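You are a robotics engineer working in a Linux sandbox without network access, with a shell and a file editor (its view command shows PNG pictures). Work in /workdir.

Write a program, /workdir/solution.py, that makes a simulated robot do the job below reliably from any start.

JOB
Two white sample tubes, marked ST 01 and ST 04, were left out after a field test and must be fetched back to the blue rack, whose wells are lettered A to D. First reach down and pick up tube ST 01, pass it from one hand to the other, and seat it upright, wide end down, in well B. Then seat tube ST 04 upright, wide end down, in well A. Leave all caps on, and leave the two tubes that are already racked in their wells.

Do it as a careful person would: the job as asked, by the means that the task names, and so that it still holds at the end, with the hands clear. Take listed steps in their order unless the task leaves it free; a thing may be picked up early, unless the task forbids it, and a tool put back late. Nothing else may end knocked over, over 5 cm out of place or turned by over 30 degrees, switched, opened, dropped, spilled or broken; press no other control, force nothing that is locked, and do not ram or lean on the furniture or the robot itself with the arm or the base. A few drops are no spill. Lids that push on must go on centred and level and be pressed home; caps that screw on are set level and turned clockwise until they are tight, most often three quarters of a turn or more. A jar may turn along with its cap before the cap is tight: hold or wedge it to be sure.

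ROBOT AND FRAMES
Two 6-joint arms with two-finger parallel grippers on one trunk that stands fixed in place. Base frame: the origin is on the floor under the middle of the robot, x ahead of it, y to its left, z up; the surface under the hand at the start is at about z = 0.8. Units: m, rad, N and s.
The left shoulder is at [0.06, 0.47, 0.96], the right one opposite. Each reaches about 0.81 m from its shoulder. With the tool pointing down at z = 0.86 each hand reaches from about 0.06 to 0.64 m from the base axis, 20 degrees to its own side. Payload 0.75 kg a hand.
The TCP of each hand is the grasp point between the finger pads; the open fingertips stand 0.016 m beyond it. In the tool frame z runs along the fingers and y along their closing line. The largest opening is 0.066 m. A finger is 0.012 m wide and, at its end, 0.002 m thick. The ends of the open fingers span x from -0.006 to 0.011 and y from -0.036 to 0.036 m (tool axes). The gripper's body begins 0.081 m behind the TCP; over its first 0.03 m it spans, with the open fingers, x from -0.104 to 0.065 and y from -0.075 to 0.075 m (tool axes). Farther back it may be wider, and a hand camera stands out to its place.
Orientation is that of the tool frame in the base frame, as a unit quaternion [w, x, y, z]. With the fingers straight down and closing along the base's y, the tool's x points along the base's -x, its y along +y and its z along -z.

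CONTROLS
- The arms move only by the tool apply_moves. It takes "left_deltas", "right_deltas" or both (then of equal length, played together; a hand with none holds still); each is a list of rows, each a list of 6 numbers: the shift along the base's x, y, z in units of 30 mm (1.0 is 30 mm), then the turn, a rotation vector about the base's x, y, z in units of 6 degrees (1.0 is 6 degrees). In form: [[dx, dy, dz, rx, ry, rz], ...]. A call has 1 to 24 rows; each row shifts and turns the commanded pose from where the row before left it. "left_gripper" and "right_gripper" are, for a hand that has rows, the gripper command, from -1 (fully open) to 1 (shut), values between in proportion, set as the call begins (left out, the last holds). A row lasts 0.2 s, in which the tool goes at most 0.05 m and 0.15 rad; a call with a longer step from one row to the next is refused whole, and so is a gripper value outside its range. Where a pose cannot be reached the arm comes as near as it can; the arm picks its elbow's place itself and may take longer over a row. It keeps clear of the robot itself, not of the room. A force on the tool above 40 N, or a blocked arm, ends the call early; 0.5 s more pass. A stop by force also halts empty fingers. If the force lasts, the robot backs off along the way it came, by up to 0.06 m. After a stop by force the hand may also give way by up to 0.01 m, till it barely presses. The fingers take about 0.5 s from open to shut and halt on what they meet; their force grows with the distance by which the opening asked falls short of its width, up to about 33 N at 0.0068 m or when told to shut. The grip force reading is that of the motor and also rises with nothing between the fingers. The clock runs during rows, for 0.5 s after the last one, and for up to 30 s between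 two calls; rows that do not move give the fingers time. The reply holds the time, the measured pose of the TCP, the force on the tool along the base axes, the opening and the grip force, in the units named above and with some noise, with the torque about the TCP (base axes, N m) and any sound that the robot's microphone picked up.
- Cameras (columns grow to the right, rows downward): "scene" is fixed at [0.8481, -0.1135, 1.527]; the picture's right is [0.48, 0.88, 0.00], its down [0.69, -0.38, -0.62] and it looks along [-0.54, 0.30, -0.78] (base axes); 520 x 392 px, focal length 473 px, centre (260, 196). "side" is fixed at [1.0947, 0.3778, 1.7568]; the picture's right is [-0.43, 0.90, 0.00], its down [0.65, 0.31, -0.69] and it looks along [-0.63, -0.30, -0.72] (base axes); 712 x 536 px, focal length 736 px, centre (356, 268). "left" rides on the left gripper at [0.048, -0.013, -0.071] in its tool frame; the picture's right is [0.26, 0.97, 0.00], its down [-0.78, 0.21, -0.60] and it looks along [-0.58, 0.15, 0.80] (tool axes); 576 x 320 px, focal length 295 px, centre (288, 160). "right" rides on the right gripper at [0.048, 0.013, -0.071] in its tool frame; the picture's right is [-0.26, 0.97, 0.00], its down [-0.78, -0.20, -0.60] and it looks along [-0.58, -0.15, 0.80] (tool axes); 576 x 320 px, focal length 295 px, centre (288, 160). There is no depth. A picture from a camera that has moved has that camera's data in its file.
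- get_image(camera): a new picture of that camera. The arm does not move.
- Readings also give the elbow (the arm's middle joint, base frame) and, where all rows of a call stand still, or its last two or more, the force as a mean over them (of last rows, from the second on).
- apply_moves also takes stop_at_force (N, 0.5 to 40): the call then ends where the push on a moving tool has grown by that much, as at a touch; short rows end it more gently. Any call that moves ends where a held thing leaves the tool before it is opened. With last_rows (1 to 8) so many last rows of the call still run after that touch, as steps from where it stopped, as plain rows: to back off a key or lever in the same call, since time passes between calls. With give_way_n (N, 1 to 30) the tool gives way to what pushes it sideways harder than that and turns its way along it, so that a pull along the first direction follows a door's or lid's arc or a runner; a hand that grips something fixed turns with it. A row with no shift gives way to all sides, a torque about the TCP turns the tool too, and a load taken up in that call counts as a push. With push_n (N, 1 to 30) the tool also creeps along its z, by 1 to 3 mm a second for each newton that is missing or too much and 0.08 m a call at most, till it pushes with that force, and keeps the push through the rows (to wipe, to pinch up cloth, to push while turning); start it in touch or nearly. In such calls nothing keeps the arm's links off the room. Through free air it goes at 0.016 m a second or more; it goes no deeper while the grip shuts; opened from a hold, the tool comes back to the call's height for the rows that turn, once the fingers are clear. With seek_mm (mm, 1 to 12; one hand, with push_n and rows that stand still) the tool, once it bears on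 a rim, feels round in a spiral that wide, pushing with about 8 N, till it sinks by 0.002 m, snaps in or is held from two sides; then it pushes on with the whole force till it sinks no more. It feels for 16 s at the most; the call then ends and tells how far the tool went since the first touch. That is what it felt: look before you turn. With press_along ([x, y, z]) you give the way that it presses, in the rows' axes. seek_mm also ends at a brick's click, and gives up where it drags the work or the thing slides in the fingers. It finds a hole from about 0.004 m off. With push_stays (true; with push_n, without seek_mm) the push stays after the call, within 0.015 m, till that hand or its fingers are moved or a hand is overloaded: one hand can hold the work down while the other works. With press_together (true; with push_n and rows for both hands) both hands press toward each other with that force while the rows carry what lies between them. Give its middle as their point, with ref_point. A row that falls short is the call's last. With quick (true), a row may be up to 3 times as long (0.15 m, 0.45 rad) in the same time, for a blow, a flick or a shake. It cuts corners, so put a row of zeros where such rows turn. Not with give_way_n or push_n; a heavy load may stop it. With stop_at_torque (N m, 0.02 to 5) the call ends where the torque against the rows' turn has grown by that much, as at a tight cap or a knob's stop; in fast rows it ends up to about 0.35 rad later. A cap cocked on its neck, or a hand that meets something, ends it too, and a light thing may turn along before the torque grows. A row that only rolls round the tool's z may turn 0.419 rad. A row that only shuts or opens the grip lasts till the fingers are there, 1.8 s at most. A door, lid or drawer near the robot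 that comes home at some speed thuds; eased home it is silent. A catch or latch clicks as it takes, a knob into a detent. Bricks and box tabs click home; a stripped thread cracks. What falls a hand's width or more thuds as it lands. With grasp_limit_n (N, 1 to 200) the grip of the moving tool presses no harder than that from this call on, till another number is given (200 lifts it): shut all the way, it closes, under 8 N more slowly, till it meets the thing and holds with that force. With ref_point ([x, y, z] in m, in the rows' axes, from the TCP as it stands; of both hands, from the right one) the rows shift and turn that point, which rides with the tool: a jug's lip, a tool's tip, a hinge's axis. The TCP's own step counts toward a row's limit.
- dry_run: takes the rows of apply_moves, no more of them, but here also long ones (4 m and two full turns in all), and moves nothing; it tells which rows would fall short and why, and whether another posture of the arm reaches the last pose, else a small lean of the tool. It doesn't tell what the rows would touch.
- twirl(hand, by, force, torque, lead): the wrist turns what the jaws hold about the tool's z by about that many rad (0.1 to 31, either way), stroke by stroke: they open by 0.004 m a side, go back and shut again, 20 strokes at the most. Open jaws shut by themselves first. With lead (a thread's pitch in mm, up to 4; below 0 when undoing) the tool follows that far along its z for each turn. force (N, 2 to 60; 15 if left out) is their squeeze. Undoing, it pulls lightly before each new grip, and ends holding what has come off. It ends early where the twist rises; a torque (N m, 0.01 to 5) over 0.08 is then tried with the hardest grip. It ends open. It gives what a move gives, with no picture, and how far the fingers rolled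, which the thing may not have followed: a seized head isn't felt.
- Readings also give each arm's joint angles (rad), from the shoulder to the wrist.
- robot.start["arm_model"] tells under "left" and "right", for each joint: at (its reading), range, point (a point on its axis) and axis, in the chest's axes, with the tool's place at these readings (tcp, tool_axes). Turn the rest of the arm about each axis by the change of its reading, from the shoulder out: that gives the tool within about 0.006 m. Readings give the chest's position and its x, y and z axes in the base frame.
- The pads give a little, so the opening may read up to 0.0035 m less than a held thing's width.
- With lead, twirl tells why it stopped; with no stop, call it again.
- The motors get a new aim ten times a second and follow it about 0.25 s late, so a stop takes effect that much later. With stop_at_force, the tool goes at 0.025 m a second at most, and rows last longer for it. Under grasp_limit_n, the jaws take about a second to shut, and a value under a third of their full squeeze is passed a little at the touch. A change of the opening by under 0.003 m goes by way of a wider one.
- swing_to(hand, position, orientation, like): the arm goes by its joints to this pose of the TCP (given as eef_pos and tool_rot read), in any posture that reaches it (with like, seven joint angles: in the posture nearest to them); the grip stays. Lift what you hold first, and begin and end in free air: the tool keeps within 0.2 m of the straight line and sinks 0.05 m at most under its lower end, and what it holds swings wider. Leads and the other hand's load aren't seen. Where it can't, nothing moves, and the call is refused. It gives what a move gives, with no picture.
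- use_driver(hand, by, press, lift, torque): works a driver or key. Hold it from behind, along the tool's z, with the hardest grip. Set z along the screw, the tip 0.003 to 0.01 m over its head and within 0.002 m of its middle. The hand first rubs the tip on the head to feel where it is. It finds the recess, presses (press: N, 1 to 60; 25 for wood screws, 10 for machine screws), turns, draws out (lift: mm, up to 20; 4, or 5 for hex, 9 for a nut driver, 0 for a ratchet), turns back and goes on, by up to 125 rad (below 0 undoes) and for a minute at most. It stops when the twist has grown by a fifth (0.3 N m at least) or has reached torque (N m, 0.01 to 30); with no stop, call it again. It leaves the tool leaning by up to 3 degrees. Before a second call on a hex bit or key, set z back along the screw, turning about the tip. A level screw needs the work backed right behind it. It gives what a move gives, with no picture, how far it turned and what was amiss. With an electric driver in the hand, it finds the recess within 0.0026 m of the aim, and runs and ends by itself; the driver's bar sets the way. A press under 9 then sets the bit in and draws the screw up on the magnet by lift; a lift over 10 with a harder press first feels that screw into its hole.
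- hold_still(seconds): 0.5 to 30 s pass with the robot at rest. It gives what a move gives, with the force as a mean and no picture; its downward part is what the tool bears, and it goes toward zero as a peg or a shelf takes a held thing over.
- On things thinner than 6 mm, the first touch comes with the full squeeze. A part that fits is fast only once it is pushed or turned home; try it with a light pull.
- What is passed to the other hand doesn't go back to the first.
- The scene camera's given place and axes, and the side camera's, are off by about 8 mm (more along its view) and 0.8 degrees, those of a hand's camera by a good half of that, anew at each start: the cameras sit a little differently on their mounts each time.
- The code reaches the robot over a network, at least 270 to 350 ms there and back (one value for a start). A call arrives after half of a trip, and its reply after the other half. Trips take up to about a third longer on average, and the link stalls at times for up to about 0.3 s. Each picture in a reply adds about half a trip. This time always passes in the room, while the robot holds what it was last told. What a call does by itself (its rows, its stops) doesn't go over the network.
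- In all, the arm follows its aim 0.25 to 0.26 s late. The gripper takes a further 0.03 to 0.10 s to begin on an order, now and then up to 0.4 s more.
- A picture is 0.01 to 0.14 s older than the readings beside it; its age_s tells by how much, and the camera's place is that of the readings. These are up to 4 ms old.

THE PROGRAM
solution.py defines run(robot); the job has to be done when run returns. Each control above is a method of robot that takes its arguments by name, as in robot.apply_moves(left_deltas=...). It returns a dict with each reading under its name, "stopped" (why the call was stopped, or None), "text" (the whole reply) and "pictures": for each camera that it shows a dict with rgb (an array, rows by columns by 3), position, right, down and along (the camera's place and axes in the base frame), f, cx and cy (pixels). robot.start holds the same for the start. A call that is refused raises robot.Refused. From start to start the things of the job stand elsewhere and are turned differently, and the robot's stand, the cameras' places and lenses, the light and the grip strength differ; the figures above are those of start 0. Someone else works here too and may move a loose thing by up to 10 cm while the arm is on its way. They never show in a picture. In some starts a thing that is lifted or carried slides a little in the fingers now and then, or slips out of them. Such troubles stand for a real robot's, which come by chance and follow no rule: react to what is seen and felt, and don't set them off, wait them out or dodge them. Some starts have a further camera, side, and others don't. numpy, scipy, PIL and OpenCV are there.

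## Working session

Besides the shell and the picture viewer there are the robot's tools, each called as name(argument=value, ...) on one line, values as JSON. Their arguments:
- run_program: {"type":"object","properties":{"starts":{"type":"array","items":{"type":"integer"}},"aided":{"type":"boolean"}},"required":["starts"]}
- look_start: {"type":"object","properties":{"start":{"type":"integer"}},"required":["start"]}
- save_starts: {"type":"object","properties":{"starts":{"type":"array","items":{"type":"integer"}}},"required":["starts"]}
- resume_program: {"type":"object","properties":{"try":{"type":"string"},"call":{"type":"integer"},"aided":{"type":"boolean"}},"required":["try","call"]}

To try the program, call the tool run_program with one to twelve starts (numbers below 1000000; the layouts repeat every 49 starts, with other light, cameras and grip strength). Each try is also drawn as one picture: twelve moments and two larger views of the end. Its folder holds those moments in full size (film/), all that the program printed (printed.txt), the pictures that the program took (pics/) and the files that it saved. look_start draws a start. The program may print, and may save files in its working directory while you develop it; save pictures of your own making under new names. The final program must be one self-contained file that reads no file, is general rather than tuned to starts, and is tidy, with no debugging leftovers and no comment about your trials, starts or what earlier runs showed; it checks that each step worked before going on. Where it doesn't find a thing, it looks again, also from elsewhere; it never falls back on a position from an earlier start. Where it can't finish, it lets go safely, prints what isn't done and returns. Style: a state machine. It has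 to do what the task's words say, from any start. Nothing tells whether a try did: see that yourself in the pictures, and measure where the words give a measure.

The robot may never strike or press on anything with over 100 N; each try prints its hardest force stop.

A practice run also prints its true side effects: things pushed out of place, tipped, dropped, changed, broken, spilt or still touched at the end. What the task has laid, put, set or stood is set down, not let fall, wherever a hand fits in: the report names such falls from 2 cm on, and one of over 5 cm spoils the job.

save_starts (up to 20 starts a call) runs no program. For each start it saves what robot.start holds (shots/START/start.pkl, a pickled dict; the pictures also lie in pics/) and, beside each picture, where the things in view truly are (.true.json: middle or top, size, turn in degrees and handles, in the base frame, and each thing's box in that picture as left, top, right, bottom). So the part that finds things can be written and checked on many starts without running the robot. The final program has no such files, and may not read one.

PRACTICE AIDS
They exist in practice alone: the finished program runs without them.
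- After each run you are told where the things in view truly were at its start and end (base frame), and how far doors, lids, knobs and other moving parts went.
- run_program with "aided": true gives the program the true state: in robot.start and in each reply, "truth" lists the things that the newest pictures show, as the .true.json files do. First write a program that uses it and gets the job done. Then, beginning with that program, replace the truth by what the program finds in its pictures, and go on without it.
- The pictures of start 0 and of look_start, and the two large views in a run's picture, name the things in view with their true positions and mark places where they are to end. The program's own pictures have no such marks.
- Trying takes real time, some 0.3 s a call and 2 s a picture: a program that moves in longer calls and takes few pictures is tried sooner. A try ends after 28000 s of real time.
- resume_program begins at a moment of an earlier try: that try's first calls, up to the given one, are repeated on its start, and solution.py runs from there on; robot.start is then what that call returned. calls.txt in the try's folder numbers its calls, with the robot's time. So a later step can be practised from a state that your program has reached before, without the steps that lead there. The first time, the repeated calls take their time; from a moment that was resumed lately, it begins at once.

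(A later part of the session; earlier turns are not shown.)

```bash
cd /workdir/dev; cat p4_plan.py; cat debug.py
```

```text
# ------------------------------------------------------------- choosing postures

STAND_OFF = 0.085


def side_grip(height, pitch, depth):
    """The tool, in a tube's frame, that holds it at this height with the fingers pitched down;
    the tube's axis passes so deep behind the TCP."""
    axes = about(1, pitch) @ LEVEL_TOOL
    return Pose(height * UP - axes @ [0.003, 0, -depth], axes)


def side_grips(height_costs, pitches, depth=0.003):
    """Grips, each with a cost, among those that keep the cap off the gripper's body."""
    return [(side_grip(height, pitch * DEG, depth), cost + 0.015 * abs(pitch - 22))
            for (height, cost), pitch in itertools.product(height_costs.items(), pitches)
            if (TUBE_LENGTH - height) * np.sin(pitch * DEG) < 0.055]


def squared(grip):
    """The grip, turned about the tube so that the fingers close along the tube frame's y."""
    return Pose(R=about(2, np.arctan2(grip.R[0, 1], grip.R[1, 1]))) @ grip


def backward(tools, tube):
    """The direction in which the hand draws away from a tube."""
    return unit(np.cross(tube.axis, tools.R[..., 1]))


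def posture_costs(hand, tools, shifts, obstacles, opening=FULL_OPENING, loaded=False):
    """How awkward each of a row of tool poses is, together with these shifts of it."""
    joints = hand.solve(tools)
    postures = [joints] + [hand.solve(tools.shifted(shift), joints) for shift in shifts]
    stretch = np.array([hand.stretch(tools.shifted(shift)) for shift in [0, *shifts]])
    costs = (0.3 * np.abs(joints[:, 3]) + 0.1 * np.abs(joints[:, 5])
             + 0.5 * np.max([np.abs(other - joints)[:, 3] for other in postures], 0)
             + 25 * np.maximum(stretch.max(0) - 0.56, 0) + 10 * np.maximum(0.25 - stretch.min(0), 0)
             + np.max([hand.dislike(posture) for posture in postures], 0))
    costs[np.isnan(costs)] = np.inf
    rows = np.isfinite(costs)
    if rows.any():
        gaps = np.min([hand.gaps(joints[rows], obstacles, HOLDING_OPENING, loaded)]
                      + [hand.gaps(posture[rows], obstacles, opening, loaded) for posture in postures], 0)
        nearness = np.maximum(0.055 - gaps, 0) ** 2
        costs[rows] += np.where(gaps.min(1) > 0.002, 800 * nearness.max(1) + 150 * nearness.sum(1), np.inf)
    return costs


def hidden_share(tools, tube, eye):
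    """For a row of tool poses: how much of a tube the gripper's body hides from this eye."""
    points = tube.at(np.linspace(0.03, 0.19, 5))
    sights = points + np.multiply.outer(np.linspace(0.05, 0.25, 9), unit(eye - points))
    gaps = cdist(tools.local(sights.reshape(-1, 3)).reshape(-1, 3), PALM_SPHERES[:, :3]) - PALM_SPHERES[:, 3]
    return ramp(0.02 - gaps.min(1).reshape(-1, *sights.shape[:2]).min(1), 0.02).mean(1)


def best_stance(hand, tube, grip, obstacles, opening, rise=0.05 * UP, eyes=()):
    """The best side from which to have a tube in this grip, in sight of one of these eyes: its
    cost and the tool's pose."""
    tools = tube @ Pose(R=about(2, np.arange(0, 360, 4) * DEG)) @ squared(grip)
    back = STAND_OFF * backward(tools, tube)
    costs = posture_costs(hand, tools, [back / 2, back, rise], obstacles, opening)
    if eyes:
        shares = [hidden_share(tools, tube, eye) for eye in eyes]
        costs += 1.5 * np.min(shares, 0) + 0.3 * np.mean(shares, 0)
    return costs.min(), tools[np.argmin(costs)]


def best_grasp(hand, tube, grips, obstacles):
    """The cost, the tool's pose and the opening of the best grasp with one of these grips."""
    best = np.inf, None, None
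    for opening, surcharge in ((FULL_OPENING, 0), (NARROW_OPENING, 1.5)):
        for grip, cost in grips:
            if cost + surcharge < best[0]:
                more, tool = best_stance(hand, tube, grip, obstacles, opening)
                best = min(best, (cost + surcharge + more, tool, opening), key=lambda grasp: grasp[0])
    return best


def crowding(feet, others):
    """A cost for having a tube's foot near these other places."""
    gaps = cdist(feet[:, :2], np.array(others)[:, :2]).min(1)
    return np.where(gaps > 0.07, 8 * np.maximum(0.15 - gaps, 0), np.inf)


def meeting_place(giver, taker_grip, obstacles, others):
    """The giver's tool pose for passing its tube on: low, roomy and easy for both arms; or None."""
    taker, count = giver.other, 1500
    feet = RANDOM.uniform([0.28, -0.18, TABLE_Z + 0.04], [0.52, 0.18, TABLE_Z + 0.26], (count, 3))
    across = np.arctan2(*(taker.shoulder - giver.shoulder)[1::-1])
    headings = across + RANDOM.uniform(-40, 40, count) * DEG
    costs, tools = 4 * feet[:, 2] + crowding(feet, others), {}
    for hand, grip, heading in ((giver, squared(giver.load.inverse()), headings),
                                (taker, taker_grip, headings + np.pi + RANDOM.uniform(-35, 35, count) * DEG)):
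        tools[hand] = Pose(feet, about(2, heading)) @ grip
        costs += posture_costs(hand, tools[hand], [STAND_OFF * backward(tools[hand], Pose())], obstacles,
                               loaded=hand is giver)
    return tools[giver][np.argmin(costs)] if np.isfinite(costs.min()) else None


def standing_place(hand, obstacles, others, y):
    """The tool's pose for standing its tube on the table in front of the robot, near this y; or None."""
    count = 2000
    feet = RANDOM.uniform([0.28, -0.2, TABLE_Z], [0.42, 0.32, TABLE_Z], (count, 3))
    tools = Pose(feet, about(2, RANDOM.uniform(-np.pi, np.pi, count))) @ squared(hand.load.inverse())
    costs = (3 * crowding(feet, others) + 3 * np.abs(feet[:, 1] - y)
             + posture_costs(hand, tools, [0.06 * UP, STAND_OFF * backward(tools, Pose())], obstacles))
    return tools[np.argmin(costs)] if np.isfinite(costs.min()) else None


def lookouts(hand, points, appeal, obstacles, blockers):
    """Tool poses, best first, in which the hand's camera sees these points.

    appeal rates a row of places for the camera; blockers are spheres that it cannot see through.
    """
    count, sample = 12000, hand.open_view
    axes = (about(2, RANDOM.uniform(-np.pi, np.pi, count)) @ about(1, RANDOM.uniform(35, 115, count) * DEG)
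            @ about(0, RANDOM.normal(0, 20, count) * DEG) @ LEVEL_TOOL)
    aims = sample.rays(RANDOM.uniform([0.7, 0.35], [1.4, 1.3], (count, 2)) * sample.centre) @ sample.camera.R
    tools = Pose(points.mean(0), axes) @ hand.mount.shifted(-hand.mount.p) @ Pose(
        -aims * RANDOM.uniform(0.16, 0.45, (count, 1))) @ hand.mount.inverse()
    joints = hand.solve(tools)
    rows = np.isfinite(joints[:, 0]) & (tools.p[:, 2] > TABLE_Z + 0.17) & (tools.p[:, 0] > WORK_AREA[0, 0])
    if not rows.any():
        return tools[rows]
    joints, tools = joints[rows], tools[rows]
    cameras = tools @ hand.mount
    pixels = sample.project(sample.camera.point(cameras.local(points).reshape(-1, 3)))
    in_view = np.mean([sample.sample(pixels + nudge)[1] for nudge in ((20, 0), (-20, 0), (0, 20), (0, -20))], 0)
    scores = (appeal(cameras.p) + 10 * in_view.reshape(len(joints), -1).mean(1) - hand.dislike(joints)
              - 0.8 * length((joints - hand.joints) * JOINT_WEIGHTS) - 0.15 * np.abs(joints[:, [3, 5]]).sum(1)
              - 15 * np.maximum(hand.stretch(tools) - 0.56, 0) - 0.6 * ramp(0.4 - np.abs(joints[:, 4]), 0.2))
    best = np.argsort(-scores)[:400]
    sights = np.linspace(cameras.p[best, None], points, 16, axis=2)
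    blocked = (cdist(sights.reshape(-1, 3), blockers[:, :3]) < blockers[:, 3] + 0.008).any(1)
    gaps = hand.clearance(joints[best], obstacles)
    scores = scores[best] - 4 * blocked.reshape(sights.shape[:3]).any(2).mean(1) - 60 * np.maximum(0.06 - gaps, 0)
    order = np.argsort(-scores)
    return tools[best[order[gaps[order] > 0.035][:4]]]


# ---- dev hooks (not part of the final program)
import pickle as _pk, time as _time, traceback as _tb
_LOG=open('log.txt','w'); _S=dict(truth=None,t=0,n=0,pics=0,job=None,k=0,truths=[],state='')
def _log(*a): print('%6.1f #%d'%(_S['t'],_S['n']),*a,file=_LOG,flush=True)
def _mm(v): return np.round(np.asarray(v)*1000,1).tolist()
def _dg(v): return np.round(np.asarray(v)/DEG,1).tolist()
class _Proxy:
    def __init__(s,r):
        s.r=r; s.start=dict(r.start); s.Refused=r.Refused; _S['truth']=r.start.get('truth'); s.rec=open('replies.pkl','wb')
        if _OPT.get('noside'): s.start['pictures']={k:v for k,v in s.start['pictures'].items() if k!='side'}
        _pk.dump(s.start,s.rec)
    def __getattr__(s,name):
        def call(**kw):
            try: r=getattr(s.r,name)(**kw)
            except s.r.Refused as e: _log('REFUSED',name,e,_dg(kw.get('like',0))); raise
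            _S['n']+=1; _S['t']=r.get('t',_S['t']); _pk.dump((name,kw,r if name=='get_image' else {k:v for k,v in r.items() if k!='pictures'}),s.rec); s.rec.flush()
            if name=='get_image':
                _S['pics']+=1
                if r.get('truth'):
                    _S['truth']=r['truth']
                    if kw['camera'] in ('scene','side'):
                        now=[(t['centre'],t.get('tilt')) for t in r['truth'] if t['name'] in('sample tube','blue tube rack')]
                        new=[x for x in now if all(length(np.subtract(x[0],y))>.004 for y in _S['truths'])]
                        _S['truths']+=[x[0] for x in new]
                        if new: _log('  truth new',new)
            for l in r.get('text','').split('\n'):
                if 'out of reach' in l or 'sound' in l or 'heard' in l: _log('TEXT',l)
            if r.get('stopped'): _log('STOPPED',r['stopped'])
            if 'sound' in r and r['sound']: _log('SOUND',r['sound'])
            return r
        return call
def _true_tubes():
    return [t for t in (_S['truth'] or []) if t['name']=='sample tube']
def _wrap(cls,name,after):
    f=getattr(cls,name)
    def g(self,*a,**k):
        T=_time.process_time(); r=f(self,*a,**k); after(self,r,_time.process_time()-T,*a,**k); return r
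    setattr(cls,name,g)
_DROPS=list(_OPT.get('drop',[]))
for _st in State:
    if _st is not State.DONE:
        def _mk(name):
            f=getattr(Job,name)
            def g(self):
                _log('==',name.upper(),self.hand and self.hand.name,self.tube and self.tube.name)
                try:
                    if _DROPS and self.tube and self.tube.holder and _DROPS[0] in (name,name+self.tube.name[-1]):
                        _DROPS.pop(0); h=self.tube.holder; _log('TEST DROP')
                        if _OPT.get('slide'):
                            h.robot.apply_moves(**{h.name+'_deltas':[[0]*6]*5,h.name+'_gripper':-1.0})
                        else:
                            b=backward(h.tool,Pose())*.03/.03; s=np.cross(b,UP)*np.random.default_rng(_S['n']).choice([-.4,.4])
                            h.robot.apply_moves(**{h.name+'_deltas':[[*(b+s),0,0,0]]*3+[[0,0,1,0,0,0]]*6+[[0]*6]*5+[[*(-b-s),0,0,0]]*3,h.name+'_gripper':-1.0})
                            r=h.robot.apply_moves(**{h.name+'_deltas':[[0]*6]*5,h.name+'_gripper':1.0}); h.update(r); h.aim=h.joints; h.aim_known=False; h.take_reply(r)
                        h.robot.apply_moves(**{h.name+'_deltas':[[0]*6]*5,h.name+'_gripper':1.0})
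                    return f(self)
                except Setback as e: _log('!! SETBACK',e); raise
            setattr(Job,name,g)
        _mk(_st.name.lower())
_tt=track_tube
def track_tube(views,expected,shift,tilt):
    f=_tt(views,expected,shift,tilt); _S['k']+=1
    _pk.dump(dict(views=[(v.image.astype(np.uint8),v.camera.p,v.camera.R,v.f,v.centre) for v in views],expected=(expected.p,expected.R),shift=shift,tilt=tilt,got=f and (f.pose.p,f.pose.R),truth=_S['truth']),open('trk%03d.pkl'%_S['k'],'wb'))
    _log('  track',_S['k'],''.join(v.hand.name[0] if v.hand else 'F' for v in views),f and ('like %.2f %d/%d'%(f.likeness,f.found,f.in_sight),_mm(f.pose.at(.125)-expected.at(.125)),_dg(f.pose.axis-expected.axis)))
    return f
_rl=read_label
def read_label(v,p):
    r=_rl(v,p); _log('  label',np.round(p.p,2),r); return r
def _after_measure(self,r,T,tube,*a):
    well=well_pose(self.rack,ORDERS[tube.name])
    s=well.inverse()@r; tr=''; W=[t for t in _S['truth'] or [] if t['name']=='rack well '+ORDERS[tube.name]]
    if W and _true_tubes():
        w=np.array(W[0]['top']); t=min(_true_tubes(),key=lambda t:length(np.array(t['centre'])-w-s.at(.095))); tr=('TRUE c',_mm(np.array(t['centre'])-w-.095*UP),'tilt',t['tilt'],'ft',t['foot_top_z'])
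    _log('  measure foot',_mm(s.p),'c',_mm(s.at(.095)-.095*UP),'tilt',_dg(s.axis[:2]),*tr)
_wrap(World,'measure_at_rack',_after_measure)
_fr=fit_rack
def fit_rack(v,rack,*a):
    r=_fr(v,rack,*a); np.size(a[1])>1 and a[1][0]>.01 or _log('  rack',v.hand.name if v.hand else 'F',r and (r.found,r.in_sight,_mm(r.pose.p-rack.p))); return r
_wrap(World,'survey',lambda s,r,T,*a: _log('  stock',np.round(s.rack.p,3),[(t.name,np.round(t.pose.p,3).tolist(),np.round(t.pose.axis,2).tolist()) for t in s.tubes],[(t['centre'],t['tilt']) for t in _true_tubes() if t['centre'][2]<.9]))
_wrap(World,'stays',lambda s,r,T,v,t: r or _log('  stays',r,t.name,np.round(t.pose.p,3),'cam',np.round(v.camera.p,2)))
_wrap(Hand,'correct',lambda s,r,T,*a: _log('  error',s.name,_mm(s.tool.p-s.read.p),_dg(turn_vector(s.tool.R@s.read.R.T)),'misfit',_mm(s.misfit.p)))
_wrap(Hand,'route',lambda s,r,T,g,o: _log('  route',s.name,None if r is None else len(r),'cpu %.1f'%T,'q',_dg(g),'p',np.round(s.tool_at(g).p,3)))
_wrap(Hand,'travel',lambda s,r,T,c: _log('  arrived',s.name,'miss',_mm(s.tool_at(c).p-s.tool.p),'dq',_dg(c-s.joints)))
_wrap(Hand,'glide',lambda s,r,T,g,*a,**k: _log('  glided',s.name,'lead',_dg(s.aim-s.joints),'miss',_mm(g.p-s.tool.p),_dg(s.tool.step_to(g)[3:])))
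_wrap(Hand,'close',lambda s,r,T: _log('  closed',s.name,s.opening))
def _grip(h):
    g=squared(h.load.inverse()); return 'h %.1f off %s pitch %.1f roll %.1f'%(g.p[2]*1000,_mm(g.p[:2]),np.arcsin(-g.R[2,2])/DEG,np.arcsin(g.R[2,1])/DEG)
_wrap(World,'check_grip',lambda s,r,T,t: _log('  grip',t.holder.name,_grip(t.holder),t.holder.opening))
if _OPT.get('blind'):
    _sta=standing_tubes
    def standing_tubes(v):
        r=_sta(v) if v.hand or _S.get('found') else []
        v.hand and _log('  standing',v.hand.name,[(np.round(f.pose.p[:2],3).tolist(),round(f.merit,2)) for f in r]); return r
    _wrap(World,'survey',lambda s,r,T: _S.update(found=1))
if _OPT.get('move'):
    _MV={'ST 01':1,'ST 04':1}; _br=World.bring
    def _bring(self,hand,tool):
        j=_S['job']; t=j.tube
        if not hand.load and not t.holder and _MV.pop(t.name,0):
            g=np.random.default_rng(int(abs(t.pose.p[0])*1e5))
            for _ in range(50):
                a=g.uniform(0,7); d=g.uniform(.02,.1)*np.array([np.cos(a),np.sin(a),0]); q=hand.solve(Pose(tool.p[None]+d,tool.R))
                if np.isfinite(q).all() and hand.clearance(q,self.obstacles(hand,t))[0]>.03: break
            _log('TEST MOVE',np.round(-d,3)); t.resting=t.resting.shifted(d); j.stance=j.stance.shifted(d); tool=tool.shifted(d)
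            if _OPT['move']>1:
                w=self.watch; self.watch=lambda:None
                try:
                    if hand.clearance(q,placed(t.pose.shifted(-d),TUBE_SPHERES))[0]>.03: return _br(self,hand,tool)
                finally: self.watch=w
        return _br(self,hand,tool)
    World.bring=_bring
def run(robot):
    T=_time.time(); p=_Proxy(robot)
    try: _S['job']=Job(p); _S['job'].run()
    except Exception: _log(_tb.format_exc()); print(_tb.format_exc()[-600:])
    _log('END real %.0f cpu %.0f pics %d'%(_time.time()-T,_time.process_time(),_S['pics']))
```

```bash
cd /workdir/dev; cat p5_world.py
```

```text
# -------------------------------------------------------------------- the world

SIDES = about(2, np.arange(0, 360, 10) * DEG)[..., 0]
TRUNK_SPHERES = rod((0, 0, 0.85), (0, 0, 1.5), 0.05, 12)
TUBE_TOPS = TUBE_LENGTH + WELL_FLOOR
FAR_OFF = np.array([0, 0, -100])
SEARCH_PATCHES = [np.array([x, y, TABLE_Z]) for x in (0.36, 0.62) for y in (-0.26, 0, 0.26, 0.48)]


class Tube:
    """A tube: where it is, what it is called and what has been done with it."""

    def __init__(self):
        self.resting, self.holder, self.lost = Pose(FAR_OFF), None, True
        self.name, self.receiver, self.set_down = None, None, False
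        self.votes = dict.fromkeys(DIGIT_STROKES, 0.0)
        self.sides_seen = np.zeros(len(SIDES), bool)
        self.unclear_to = []  # the fixed cameras that cannot make it out where it is
        self.misses = 0       # how often in a row a close look has not shown it

    @property
    def pose(self):
        return self.holder.held if self.holder else self.resting

    @property
    def middle(self):
        return self.pose.at(TUBE_MIDDLE)

    def sides_facing(self, eyes):
        """For each of a row of camera places, the sides of the tube on which it could read a label."""
        sights = self.pose.local(eyes) - LABEL_HEIGHT * UP
        return unit(sights * [1, 1, 0]) @ SIDES.T > np.cos(45 * DEG)

    def note_label(self, view, seen):
        reading = read_label(view, seen)
        if reading and reading[0]:
            self.votes[reading[0]] += reading[1]
        elif reading:
            self.sides_seen |= self.sides_facing(view.camera.p[None])[0]


class World:
    """What is known of the rack, the tubes and the cameras, and the ways to find out more."""

    def __init__(self, robot):
        self.robot = robot
        self.hands = left, right = Hand(robot, "left"), Hand(robot, "right")
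        left.other, right.other = right, left
        self.fixed = {name: View(picture) for name, picture in sorted(robot.start["pictures"].items())
                      if name not in ("left", "right")}
        self.rack = None
        self.tubes = [Tube(), Tube()]   # those that were left out
        self.racked = [Tube(), Tube()]  # those in the occupied wells
        self.unsure = True              # whether something may stand where nothing is known

    def resting(self, but=None):
        """The tubes that are at a known place and in no hand."""
        return [tube for tube in self.tubes + self.racked if not (tube.lost or tube.holder or tube is but)]

    def lost(self):
        return [tube for tube in self.tubes if tube.lost]

    def well_holding(self, pose):
        """The letter of the well that the foot of a tube in this pose is in, if any."""
        for letter in WELL_Y if self.rack else "":
            foot = well_pose(self.rack, letter).local(pose.p)
            if length(foot[:2]) < 0.013 and -0.015 < foot[2] < WELL_DEPTH - 0.003:
                return letter
        return None

    # Pictures.

    def picture(self, camera):
        return self.robot.get_image(camera=camera)["pictures"][camera]

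    def fixed_views(self):
        """New views of the fixed cameras, each taken only when it is asked for."""
        for name, earlier in self.fixed.items():
            view = View(self.picture(name))
            view.camera = earlier.camera
            yield view

    def eyes_on(self, well):
        """The places of the fixed cameras that have this well, and a tube in it, in their pictures."""
        return [view.camera.p for view in self.fixed.values() if view.look(well.at(np.array([0, 0.15])))[1].all()]

    def hand_view(self, hand):
        return hand.view(self.picture(hand.name))

    def arm_spheres(self, view, but=None):
        return np.vstack([hand.spheres(hand.joints, loaded=not (but and but.holder is hand))
                          for hand in self.hands if hand is not view.hand])

    def unblocked(self, view, target, but=None):
        """The view, masked where an arm or a tube is in front of the target point."""
        parts = [placed(tube.pose, TUBE_SPHERES[1:]) for tube in self.resting(but)]
        return view.without(np.vstack([self.arm_spheres(view, but)] + parts), target)

    def view_of(self, view, tube):
        """The view, masked where something is in front of this tube."""
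        view, letter = self.unblocked(view, tube.pose.at(0.15), tube), self.well_holding(tube.pose)
        if letter:
            hide_near_wall(view, well_pose(self.rack, letter))
        return view

    def share_in_sight(self, view, tube):
        return self.view_of(view, tube).look(tube.pose.at(np.linspace(0.05, 0.19, 15)))[1].mean()

    # What is in the way.

    def things(self, but=None):
        """Spheres that cover the table, the robot's trunk, the rack and the resting tubes."""
        table = [(0.45, 0, TABLE_Z + self.unsure * TUBE_TOPS - 1000, 1000)]
        shoulders = [rod(hand.shoulder - 0.12 * UP, hand.shoulder, 0.075, 3) for hand in self.hands]
        tubes = [placed(tube.pose, TUBE_SPHERES) for tube in self.resting(but)]
        return np.vstack([table, TRUNK_SPHERES, *shoulders, *tubes] + (
            [placed(self.rack, RACK_SPHERES)] if self.rack else []))

    def obstacles(self, hand, but=None):
        """All that this hand has to keep clear of, except for one tube."""
        other = hand.other
        return np.vstack([self.things(but), rod(other.shoulder, other.links(other.joints)[0], 0.05, 6),
                          other.spheres(other.joints, loaded=not (but and but.holder))])

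    def taken_places(self):
        return [tube.middle for tube in self.resting()] + [well_pose(self.rack, letter).p for letter in WELL_Y]

    # Going places.

    def go(self, hand, tools):
        """Takes the hand to the first of these tool poses to which there is a clear way."""
        for goal in hand.solve(tools):
            corners = hand.route(goal, self.obstacles(hand)) if np.isfinite(goal).all() else None
            if corners is not None:
                for start, end in zip(corners, corners[1:]):
                    self.walk(hand, start, end)
                return True
        return False

    def walk(self, hand, start, end):
        """Goes between two joint positions, with a look before each stretch that passes low by a tube."""
        stops = np.linspace(start, end, int(hand.span(start, end)[0] / 0.1) + 2)
        for i in range(len(stops) - 1):
            if hand.lowest(stops[i + 1]) < TUBE_TOPS and any(
                    hand.clearance(stops[i + 1, None], placed(tube.pose, TUBE_SPHERES)) < 0.1
                    for tube in self.resting()):
                if i:
                    hand.travel(stops[i])
                self.watch()
        hand.travel(end)

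    def bring(self, hand, tool):
        """Takes the hand to this tool pose, with the other one out of the way if need be."""
        tools = Pose(tool.p[None], tool.R)
        if not (self.go(hand, tools) or not hand.other.load and self.park(hand.other) and self.go(hand, tools)):
            hand.shun(hand.solve(tools))
            raise Setback(f"there is no clear way for the {hand.name} hand")

    def park(self, hand):
        """Takes the hand up and aside, near to its own shoulder."""
        inward = -np.sign(hand.shoulder[1])
        tools = Pose(hand.shoulder + [[0.3, 0.08 * inward, 0.17], [0.28, 0, 0.22], [0.3, 0, 0.29]],
                     about(2, 15 * DEG * inward) @ about(1, 60 * DEG) @ LEVEL_TOOL)
        return length(hand.tool.p - tools.p).min() < 0.04 or self.go(hand, tools)

    def withdraw(self, hand):
        """Draws a hand straight up to above the tubes, or else back, where that way is clear."""
        rise = max(TUBE_TOPS + 0.035 - hand.lowest(hand.joints), 0) * UP
        back = STAND_OFF * backward(hand.tool, Pose())
        for shift in (rise, rise / 2, rise / 4) if hand.load else (rise, rise + back, rise / 2 + back, back):
            path = hand.solve(hand.tool.shifted(np.linspace(0 * shift, shift, 12)), hand.joints)
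            if np.isfinite(path).all():
                gaps = hand.clearance(path, self.obstacles(hand))
                if gaps.min() > min(gaps[0], 0.02) - 0.005 and (hand.load or gaps[-1] > 0.025):
                    hand.glide(hand.tool.shifted(shift), across=0.008, along=0.008)
                    return

    def look_at(self, hand, points, appeal, but=None, keep_off=np.zeros((0, 4))):
        """Takes the hand to where its camera has a good view of these points."""
        blockers = self.obstacles(hand, but)
        return self.go(hand, lookouts(hand, points, appeal, np.vstack([self.obstacles(hand), keep_off]),
                                      blockers[blockers[:, 2] > TABLE_Z + 0.05]))

    # Finding things anywhere.

    def survey(self):
        """Finds the rack and each tube that no hand holds."""
        for tube in self.tubes:
            if tube.holder and not tube.holder.load:
                tube.resting, tube.holder = self.settled(Pose((*tube.holder.tool.p[:2], TABLE_Z))), None
            tube.lost = not tube.holder
        self.unsure, rack_found = True, False
        for views in self.survey_views():
            rack_found = rack_found or self.find_rack(views)
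            if rack_found and self.find_tubes(views):
                self.unsure = False
                for tube in self.resting():
                    tube.unclear_to = [name for name, view in zip(self.fixed, views) if self.stays(view, tube) is False]
                return
        for tube in self.tubes:
            tube.misses = 0
        raise Setback("a tube is not to be seen" if rack_found else "the rack is not to be seen")

    def survey_views(self):
        """Sets of views: as things are, with the hands aside, and with a hand over each part of the table."""
        yield list(self.fixed_views())
        for hand in self.hands:
            self.park(hand)
        yield list(self.fixed_views())
        for patch in sorted(SEARCH_PATCHES, key=lambda patch: min(length(patch - t.middle) for t in self.lost())):
            hand = min(self.hands, key=lambda hand: bool(hand.load) + length(hand.shoulder - patch))
            points = patch + np.vstack([0.12 * SIDES[::6], 0.12 * UP])
            if self.park(hand.other) and self.look_at(hand, points, lambda eyes: 3 * unit(eyes - patch)[:, 2]):
                yield [*self.fixed_views(), self.glance(hand)]

    def rack_in(self, view):
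        """The fit of the rack that clearly beats all others in a view, or None; its known place is favoured."""
        fits = search_rack(view.without(self.arm_spheres(view), FAR_OFF))
        if self.rack:
            fits = [fit for fit in fits if fit.pose.R[:, 0] @ self.rack.R[:, 0] > 0]
            for fit in fits:
                fit.merit += 35 * (rack_gap(fit.pose, self.rack) < 0.02)
        best = max(fits, key=lambda fit: fit.merit, default=None)
        rivals = [fit.merit for fit in fits if rack_gap(fit.pose, best.pose) > 0.03]
        return best if best and best.merit > max(rivals + [25]) + 15 else None

    def find_rack(self, views):
        """Looks for the rack anywhere in these views, and ties the fixed cameras among them to it."""
        fits = [fit for fit in map(self.rack_in, views) if fit]
        if not fits:
            return False
        best = max(fits, key=lambda fit: fit.merit)
        poses = [fit.pose for fit in fits if rack_gap(fit.pose, best.pose) < 0.05]
        x, y, _ = np.mean([pose.p for pose in poses], 0)
        forward = np.mean([pose.R[:, 0] for pose in poses], 0)
        letters = [self.well_holding(tube.resting) for tube in self.tubes] + OCCUPIED
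        rack = Pose((x, y, TABLE_Z), about(2, np.arctan2(forward[1], forward[0])))
        if not self.rack or rack_gap(rack, self.rack) > 0.006:
            self.rack = rack
        for tube, letter in zip(self.tubes + self.racked, letters):
            if letter:
                tube.resting = well_pose(self.rack, letter)
        for tube in self.racked:
            tube.lost = False
        for name, view in zip(self.fixed, views):
            if self.tie_to_rack(view, view.camera.p, 0.012, 0.5 * DEG):
                self.fixed[name] = view
        return True

    def find_tubes(self, views):
        """Looks for the lost tubes: where they were, standing elsewhere, and fallen. Tells whether all are found.

        Where the fixed cameras have twice led a hand to no tube, only close looks count.
        """
        if any(tube.misses > 1 for tube in self.lost()):
            for tube in self.lost():
                tube.lost = tube.misses > 1 or not any(self.stays(view, tube) for view in views)
            views = [view for view in views if view.hand]
        for tube in self.lost():
            tube.lost = not any(self.stays(view, tube) for view in views)
        if self.lost():
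            fits = [fit for view in views for fit in standing_tubes(view.without(self.arm_spheres(view), FAR_OFF))]
            while self.lost() and self.claim(fits):
                pass
        while self.lost() and self.claim(
                [fit for view in views for fit in fallen_tubes(self.unblocked(view, FAR_OFF))]):
            pass
        return not self.lost()

    def claim(self, fits):
        """Takes the best sighting that is of no known tube for the lost tube that was nearest to it."""
        def gap(fit, pose):
            return length(fit.pose.at(TUBE_MIDDLE) - pose.at(TUBE_MIDDLE))

        fits = [fit for fit in fits if all(gap(fit, tube.pose) > 0.035 for tube in self.resting())]
        if fits:
            best = max(fits, key=lambda fit: fit.merit + 0.2 * sum(gap(fit, other.pose) < 0.03 for other in fits))
            tube = min(self.lost(), key=lambda tube: gap(best, tube.pose))
            tube.resting, tube.lost = self.settled(best.pose), False
        return bool(fits)

    def settled(self, pose):
        """A tube that is seen upright in a well stands on the well's floor."""
        letter = self.well_holding(pose)
        return well_pose(self.rack, letter) if letter and pose.axis[2] > 0.99 else pose

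    # Finding things near where they are expected.

    def stays(self, view, tube):
        """Whether a view shows a tube in its place; None if too much of that is hidden."""
        if self.share_in_sight(view, tube) < 0.8:
            return None
        fit = fit_tube([self.view_of(view, tube)], tube.middle, tube.pose.axis, slack_of(0.004, DEG), tube.pose)
        return bool(fit.merit > 1.1 and length(fit.pose.at(TUBE_MIDDLE) - tube.middle) < 0.012)

    def watch(self):
        """Makes sure, as far as the fixed cameras show it, that no tube and the rack have not been moved."""
        doubts = {tube: None for tube in self.resting(self.racked[1])}
        for name, view in zip(self.fixed, self.fixed_views()):
            for tube in [tube for tube in doubts if name not in tube.unclear_to]:
                verdict = self.stays(view, tube)
                if verdict:
                    del doubts[tube]
                elif verdict is False:
                    doubts[tube] = False
            if not doubts:
                return
        if False in doubts.values():
            raise Setback("something is no longer in its place")

    def tie_to_rack(self, view, pivot, shift, tilt):
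        """Corrects a view's camera by where it shows the rack; tells how many of the rack's edges it shows."""
        fit = fit_rack(self.unblocked(view, self.rack.p), self.rack, pivot, shift, tilt)
        if fit:
            if view.hand:
                view.hand.correct(fit.pose, self.rack, RACK_MARKS)
            view.camera = self.rack @ fit.pose.inverse() @ view.camera
        return fit.found if fit else 0

    def glance(self, hand):
        """A hand's view; both are corrected by the rack where that is well in the picture."""
        view = self.hand_view(hand)
        if self.rack and view.look(np.array([well_pose(self.rack, letter).p for letter in WELL_Y]))[1].all():
            self.tie_to_rack(view, view.camera.p, 0.012, 2.5 * DEG)
        return view

    def spot(self, views, tube, shift, tilt):
        """Where these views show a tube: near its expected place or else farther off. None if they do not."""
        views = [self.view_of(view, tube) for view in views]
        for wider in (1, 2.5):
            fit = track_tube(views, tube.pose, wider * shift, wider * tilt)
            if fit:
                middle = fit.pose.at(TUBE_MIDDLE)
                if all(length(middle - other.middle) > min(length(middle - tube.middle), 0.04)
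                       for other in self.resting(tube)):
                    return fit.pose
        return None

    def sight(self, view, tube, shift, tilt):
        """Learns from a view of a tube its label and the flaws of the hand that took it. Tells whether it is there."""
        seen = self.spot([view], tube, shift, tilt)
        if seen and not tube.name:
            tube.note_label(self.view_of(view, tube), seen)
        if seen and view.hand:
            view.hand.correct(seen, tube.pose, TUBE_MARKS)
            view.camera = view.hand.tool @ view.hand.mount
        return bool(seen)

    def read_labels(self, view):
        for tube in self.tubes:
            if view.look(tube.pose.at(LABEL_HEIGHT)[None])[1].all():
                self.sight(view, tube, *((0.015, 3 * DEG) if view.hand else (0.004, 0.5 * DEG)))

    def name_tubes(self):
        """Names both tubes once the labels read so far leave no doubt."""
        names = list(DIGIT_STROKES)
        first, second = (tube.votes[names[0]] - tube.votes[names[1]] for tube in self.tubes)
        if abs(first - second) >= 1:
            for tube, name in zip(self.tubes, names if first > second else names[::-1]):
                tube.name = name
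        return self.tubes[0].name is not None

    def check_grip(self, tube):
        """Notes where the fixed cameras show a held tube."""
        views = [view for view in self.fixed_views() if self.share_in_sight(view, tube) > 0.45]
        for chosen, shift in itertools.product(subsets(views), (0.01, np.array([0.006, 0.006, 0.025]))):
            seen = self.spot(chosen, tube, shift, 4 * DEG)
            if seen:
                tube.holder.note_load(seen)
                return

    def measure_at_rack(self, tube, observer, shift, tilt):
        """Finds a tube relative to the rack, from as many cameras as agree on it."""
        close_up = self.hand_view(observer)
        tied = self.tie_to_rack(close_up, close_up.camera.p, 0.004, 0.7 * DEG)
        views = [view for view in self.fixed_views()
                 if self.tie_to_rack(view, self.rack.p, (0.005, 0.005, 0.002), np.array([0.2, 0.2, 1.5]) * DEG)]
        for chosen in subsets([close_up] + views):
            seen = (len(chosen) > 1 or tied and close_up in chosen) and self.spot(chosen, tube, shift, tilt)
            if seen:
                return seen
        raise Setback("the tube cannot be made out at the rack")
```

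```bash
cd /workdir/dev; cat p6_job.py
```

```text
# ---------------------------------------------------------------------- the job

ORDERS = {"ST 01": "B", "ST 04": "A"}
TO_BE_PASSED = "ST 01"
PITCHES = (8, 15, 22, 29, 36)
GIVING_GRIPS = side_grips({0.155: 0, 0.097: 1}, PITCHES[:4])
TAKING_GRIPS = side_grips({0.097: 0, 0.089: 0.4, 0.155: 0}, PITCHES[:4])
SEATING_GRIPS = side_grips({0.125: 0, 0.105: 0.2, 0.145: 0.2}, PITCHES)
LYING_GRIPS = side_grips({0.125: 0, 0.105: 0.2, 0.145: 0.2}, (0, 10, 20, 30), depth=-0.007)
DETOUR_COST = 25  # of standing a tube on the table to grasp it anew
MOST_FRESH_STARTS = 20


class State(enum.Enum):
    SURVEY = "find the rack and the tubes"
    IDENTIFY = "read the labels"
    CHOOSE = "choose the next tube and the hand for it"
    REACH = "reach for the tube"
    GRASP = "grasp the tube"
    LIFT = "lift the tube"
    PRESENT = "hold the tube out to the other hand"
    LET_GO = "leave the tube to the other hand"
    HOVER = "bring the tube over its well"
    OBSERVE = "bring the free hand's camera to the well"
    ALIGN = "line the tube up with its well"
    LOWER = "lower the tube into its well"
    RELEASE = "release the tube"
    PUT_DOWN = "stand the tube on the table"
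    DRAW_BACK = "draw the hands back for a fresh start"
    FINISH = "take the hands clear"
    GIVE_UP = "let go safely"
    DONE = "done"


class Job:
    """The state machine: each state is a method that returns the next state."""

    def __init__(self, robot):
        self.world = World(robot)
        self.failures = Setback, robot.Refused
        self.tube = self.hand = None  # the tube whose turn it is, and the hand that is to grasp it
        self.grips = []               # the grips that it may use, with their costs
        self.stance = None            # the tool pose that it is bound for
        self.after_lift = None        # the state that is due while the tube is held
        self.fresh_starts = 0

    def run(self):
        state = State.SURVEY
        while state is not State.DONE:
            try:
                state = getattr(self, state.name.lower())()
            except self.failures as failure:
                print(f"Could not {state.value}: {failure}")
                for hand in self.world.hands:
                    hand.shun(hand.joints)
                state = State.DRAW_BACK
        for line in self.left_undone() or ["Both tubes are seated in their wells."]:
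            print(line)

    def waiting(self):
        """The tubes that are still to be seated, in their order."""
        return [tube for name in ORDERS for tube in self.world.tubes if tube.name == name and not self.is_seated(tube)]

    def left_undone(self):
        tubes = self.world.tubes
        lines = [f"Not done: {name} is not seated in well {letter}." for name, letter in ORDERS.items()
                 if not any(tube.name == name and self.is_seated(tube) for tube in tubes)]
        if not any(tube.name == TO_BE_PASSED and tube.receiver for tube in tubes):
            lines.append(f"Not done: {TO_BE_PASSED} has not been passed from hand to hand.")
        return lines + [f"Not done: the {hand.name} hand found no safe place to put its tube down."
                        for hand in self.world.hands if hand.load]

    @property
    def well(self):
        return well_pose(self.world.rack, ORDERS[self.tube.name])

    @property
    def over_well(self):
        """Where the tube first hovers, from its well: above it, and aside from its neighbours."""
        offsets = [(self.well.p - tube.pose.p) * [1, 1, 0] for tube in self.world.resting(self.tube)]
        return 0.075 * UP + 0.012 * sum(unit(offset) for offset in offsets if length(offset) < 0.1)

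    def seating_stance(self, hand, grip):
        return best_stance(hand, self.well, grip, self.world.things(self.tube), NARROW_OPENING, self.over_well,
                           self.world.eyes_on(self.well))

    def is_seated(self, tube):
        return (tube.set_down and not tube.lost and self.world.well_holding(tube.pose) == ORDERS[tube.name]
                and tube.pose.p[2] < TABLE_Z + WELL_FLOOR + 0.007 and tube.pose.axis[2] > np.cos(4 * DEG))

    # Taking stock.

    def survey(self):
        self.world.survey()
        return State.CHOOSE if self.world.tubes[0].name else State.IDENTIFY

    def identify(self):
        world = self.world
        for view in itertools.chain(world.fixed_views(), map(world.glance, world.hands)):
            world.read_labels(view)
        for attempt in range(12):
            if world.name_tubes():
                return State.CHOOSE
            tube = min(world.tubes, key=lambda tube: tube.sides_seen.sum() + 8 * RANDOM.random())
            if tube.sides_seen.all():
                tube.sides_seen[:] = False
            hands = sorted(world.hands, key=lambda hand: length(hand.shoulder - tube.middle))
            hand = hands[int(attempt % 3 == 2 and length(hands[1].shoulder - tube.middle) < 0.75)]

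            def appeal(eyes):
                steepness = np.abs(unit(eyes - tube.middle) @ tube.pose.axis)
                return (0.25 * (tube.sides_facing(eyes) & ~tube.sides_seen).sum(1)
                        - 20 * np.maximum(length(eyes - tube.middle) / np.sqrt(1 - steepness ** 2) - 0.4, 0))

            if world.look_at(hand, tube.pose.at(np.linspace(0.05, 0.19, 5)), appeal, tube):
                world.watch()
                world.read_labels(world.glance(hand))
            else:
                world.park(hand.other)
        raise Setback("no label could be read")

    def seatable(self, hand, grips):
        """These grips, with what it costs this hand to seat the tube in each added."""
        return [(grip, cost + self.seating_stance(hand, grip)[0]) for grip, cost in grips]

    def taking_grips(self, taker, giver_grip):
        return self.seatable(taker, [(grip, cost) for grip, cost in TAKING_GRIPS
                                     if abs(grip.p[2] - giver_grip.p[2]) > 0.045])

    def ways(self, hand):
        """What this hand could do with the tube: the state that would follow the lift, and the grips for that."""
        tube = self.tube
        if tube.pose.axis[2] > 0.97:
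            if tube.receiver is hand or not (tube.receiver or tube.name == TO_BE_PASSED):
                yield State.HOVER, self.seatable(hand, SEATING_GRIPS)
            if tube.receiver is not hand:
                yield State.PRESENT, [(grip, cost + 4 + min(more for _, more in self.taking_grips(hand.other, grip)))
                                      for grip, cost in GIVING_GRIPS]
        surcharge = DETOUR_COST + 3 * (tube.receiver is hand.other)
        yield State.PUT_DOWN, ([(grip, cost + surcharge) for grip, cost in SEATING_GRIPS]
                               + [(grip, cost + surcharge + 1) for grip, cost in LYING_GRIPS])

    def plan(self, tube, only=None):
        """Makes it this tube's turn and settles on the cheapest way to go on with it; gives the cost."""
        self.tube = tube
        cost, self.hand, self.after_lift, self.grips = min(
            ((float(best_grasp(hand, tube.pose, grips, self.world.things(tube))[0]), hand, state, grips)
             for hand in self.world.hands for state, grips in self.ways(hand) if only in (None, state)),
            key=lambda plan: plan[0])
        return cost

    def must_make_room(self, first, second):
        """Whether the second tube hinders the first so much that it is safer to stand it aside."""
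        hindered = self.plan(first)
        second.lost = True
        gain = hindered - self.plan(first)
        second.lost = False
        return gain > self.plan(second, State.PUT_DOWN) - DETOUR_COST + 2.5 + self.fresh_starts / 4

    def choose(self):
        world, waiting = self.world, self.waiting()
        if self.tube and self.tube.holder:
            return self.after_lift
        if not waiting:
            return State.FINISH
        if not (len(waiting) > 1 and self.must_make_room(*waiting) or np.isfinite(self.plan(waiting[0]))):
            raise Setback(f"{waiting[0].name} is out of reach")
        if not world.park(self.hand.other) and world.park(self.hand):
            world.park(self.hand.other)
        return State.REACH

    # Grasping, from the table or from the other hand.

    def reach(self):
        world, hand, tube = self.world, self.hand, self.tube
        _, self.stance, opening = best_grasp(hand, tube.pose, self.grips, world.obstacles(hand, tube))
        if not self.stance:
            raise Setback("there is no room for the hand")
        ready = self.stance.shifted(STAND_OFF * backward(self.stance, tube.pose))
        if not tube.holder:
            overhead = np.r_[ready.p[:2], TABLE_Z + 0.3]
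            if world.look_at(hand, tube.pose.at(np.linspace(0.02, 0.19, 5)),
                             lambda eyes: -12 * length(eyes - overhead), tube):
                world.watch()
                tube.misses = 0 if world.sight(world.glance(hand), tube, 0.015, 3 * DEG) else tube.misses + 1
                if tube.misses:
                    raise Setback("the hand's camera does not show the tube")
        hand.open(opening)
        world.bring(hand, ready)
        return State.GRASP

    def grasp(self):
        world, hand, tube = self.world, self.hand, self.tube
        back, sighted = backward(self.stance, tube.pose), False
        if not tube.holder:
            world.watch()
        for gap, shift, tilt in ((0.042, 0.012, 3 * DEG), (0, 0.005, 1.5 * DEG), (0, 0.003, DEG)):
            if world.sight(world.hand_view(hand), tube, shift if sighted else 0.012, tilt):
                sighted = True
            elif gap or sighted:
                world.watch()
            else:
                raise Setback("the hand's camera does not show the tube")
            hand.glide(self.stance.shifted(gap * back), tube.pose.axis, across=0.004 if gap else 0.002)
        if not hand.close():
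            raise Setback("the fingers have missed the tube")
        hand.load = hand.tool.inverse() @ tube.pose
        giver, tube.holder, tube.set_down = tube.holder, hand, False
        if giver:
            giver.load, tube.receiver, self.after_lift = None, hand, State.HOVER
        return State.LET_GO if giver else State.LIFT

    def lift(self):
        self.hand.glide(self.hand.tool.shifted(0.05 * UP))
        self.world.check_grip(self.tube)
        return self.after_lift

    def present(self):
        world, giver = self.world, self.tube.holder
        self.hand, self.grips = giver.other, self.taking_grips(giver.other, giver.load.inverse())
        grip, cost = min(self.grips, key=lambda option: option[1], default=(None, np.inf))
        tool = np.isfinite(cost) and meeting_place(giver, grip, world.things(), world.taken_places())
        if not tool:
            return State.PUT_DOWN
        world.park(self.hand)
        world.bring(giver, tool)
        world.check_grip(self.tube)
        return State.REACH

    def let_go(self):
        giver = self.hand.other
        giver.open()
        giver.glide(giver.tool.shifted(STAND_OFF * backward(giver.tool, self.tube.pose)))
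        self.world.check_grip(self.tube)
        return State.HOVER

    # Seating.

    def hover(self):
        world, hand = self.world, self.tube.holder
        cost, self.stance = self.seating_stance(hand, hand.load.inverse())
        if not np.isfinite(cost):
            return State.PUT_DOWN
        back = backward(self.stance, self.well)
        if world.go(hand, self.stance.shifted(np.outer([0.21, 0.21, 0.15], UP) + np.outer([0.03, 0.08, 0.05], back))):
            world.check_grip(self.tube)
            self.stance = self.seating_stance(hand, hand.load.inverse())[1]
        world.bring(hand, self.stance.shifted(self.over_well))
        return State.OBSERVE

    def observe(self):
        world, hand, well = self.world, self.tube.holder, self.well
        fixed_sight = [*world.eyes_on(well), well.at(1)][0] - well.p

        def appeal(eyes):
            sights = eyes - well.at(WELL_DEPTH)
            return (2 * ramp(angle_between(sights, fixed_sight), 60 * DEG) - 14 * length(sights)
                    - 3 * np.abs(unit(sights)[:, 2] - 0.65))

        needed = well.point(np.vstack([0.03 * SIDES[::9] + WELL_DEPTH * UP, 0.018 * SIDES[::9] + 0.11 * UP]))
        points = np.vstack([needed, well.at(np.array([0.05, 0.14, 0.17])),
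                            world.rack.point([(x, y, 0.015) for x in (-0.035, 0.035) for y in (0, 0.11)])])
        ahead = hand.spheres(hand.solve(self.stance.shifted(np.outer([0, STAND_OFF], backward(self.stance, well)))))
        for least in (50, 40, 30, 19):
            if not world.look_at(hand.other, points, appeal, self.tube, ahead.reshape(-1, 4)):
                break
            view = world.hand_view(hand.other)
            if world.tie_to_rack(view, view.camera.p, 0.012, 2.5 * DEG) >= least and view.look(needed)[1].all():
                break
            hand.other.shun(hand.other.joints)
        return State.ALIGN

    def measure(self, shift, tilt):
        """Notes where the held tube is seen; gives its pose in its well's frame."""
        hand = self.tube.holder
        seen = self.world.measure_at_rack(self.tube, hand.other, shift, tilt)
        hand.note_load(seen)
        return self.well.inverse() @ seen

    def steer(self, height, **options):
        """Moves the tube upright onto its well's axis, its foot so high above the floor. Tells whether it got down."""
        hand, goal = self.tube.holder, self.well.shifted(height * UP)
        hand.glide(lining_up(hand.held, goal) @ hand.tool, **options)
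        return hand.held.p[2] < goal.p[2] + 0.004

    def align(self):
        self.measure(0.012, 3 * DEG)
        self.steer(WELL_DEPTH + 0.022)
        self.measure(0.006, 1.5 * DEG)
        for attempt in range(6):
            self.steer(WELL_DEPTH + 0.007, across=0.0008, along=0.003)
            seen = self.measure(0.004, 1.5 * DEG)
            if length(seen.p[:2]) < 0.0013 + 0.0002 * attempt and angle_between(seen.axis, UP) < 2 * DEG:
                return State.LOWER
        raise Setback("the tube does not come to rest over the well")

    def lower(self):
        for height in (WELL_DEPTH + 0.001, WELL_DEPTH - 0.005, WELL_DEPTH - 0.011):
            if not self.steer(height, pace=0.003, across=0.0015, along=0.003, deeper=WELL_DEPTH):
                break
        seen = self.measure(0.004, 1.5 * DEG)
        if seen.p[2] > WELL_DEPTH - 0.004 or length(seen.p[:2]) > 0.006:
            raise Setback("the tube has not gone into the well")
        for _ in range(3):
            self.steer(0.001, pace=0.004, across=0.003, along=0.003, deeper=0.003, attempts=3)
            if self.measure(0.004, 1.5 * DEG).p[2] < 0.005:
                return State.RELEASE
        raise Setback("the tube does not reach the well's floor")

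    def leave(self):
        """Opens the hand a little and draws it back from the tube, which stays where it is."""
        tube, hand = self.tube, self.tube.holder
        hand.relax()
        tube.resting, tube.holder, tube.unclear_to, centred = tube.pose, None, [], hand.tool
        hand.open(NARROW_OPENING)
        hand.glide(centred.shifted(0.008 * UP), across=0.003)
        hand.glide(centred.shifted(0.012 * UP + STAND_OFF * backward(centred, Pose())))
        hand.open()

    def release(self):
        tube, observer = self.tube, self.tube.holder.other
        tube.set_down = True
        self.leave()
        tube.resting = self.world.measure_at_rack(tube, observer, 0.004, 2 * DEG)
        if not self.is_seated(tube):
            tube.set_down = False
            raise Setback("the tube is not seated")
        return State.CHOOSE

    # Starting afresh, and ending.

    def put_down(self):
        world, hand = self.world, self.tube.holder
        y = 0 if self.tube is self.waiting()[0] else world.rack.point([0, 0.35, 0])[1]
        tool = standing_place(hand, world.things(), world.taken_places(), y)
        if not tool:
            raise Setback("there is no room on the table")
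        world.bring(hand, tool.shifted(0.06 * UP))
        world.check_grip(self.tube)
        hand.glide(lining_up(hand.held, Pose((*hand.held.p[:2], TABLE_Z + 0.025))) @ hand.tool)
        hand.touch_down()
        self.leave()
        return State.DRAW_BACK

    def draw_back(self):
        for hand in sorted(self.world.hands, key=lambda hand: bool(hand.load)):
            hand.doubt = FLAW_DOUBT
            with contextlib.suppress(*self.failures):
                self.world.withdraw(hand)
                if not hand.load:
                    hand.open()
        self.fresh_starts += 1
        return State.SURVEY if self.fresh_starts < MOST_FRESH_STARTS else State.GIVE_UP

    def finish(self):
        for hand in self.world.hands * 2:
            self.world.park(hand)
        self.world.watch()
        return State.DONE

    def give_up(self):
        self.world.unsure = False
        for _ in range(3):
            with contextlib.suppress(*self.failures):
                if any(hand.load for hand in self.world.hands):
                    self.put_down()
            self.draw_back()
        return State.DONE


def run(robot):
    Job(robot).run()
```

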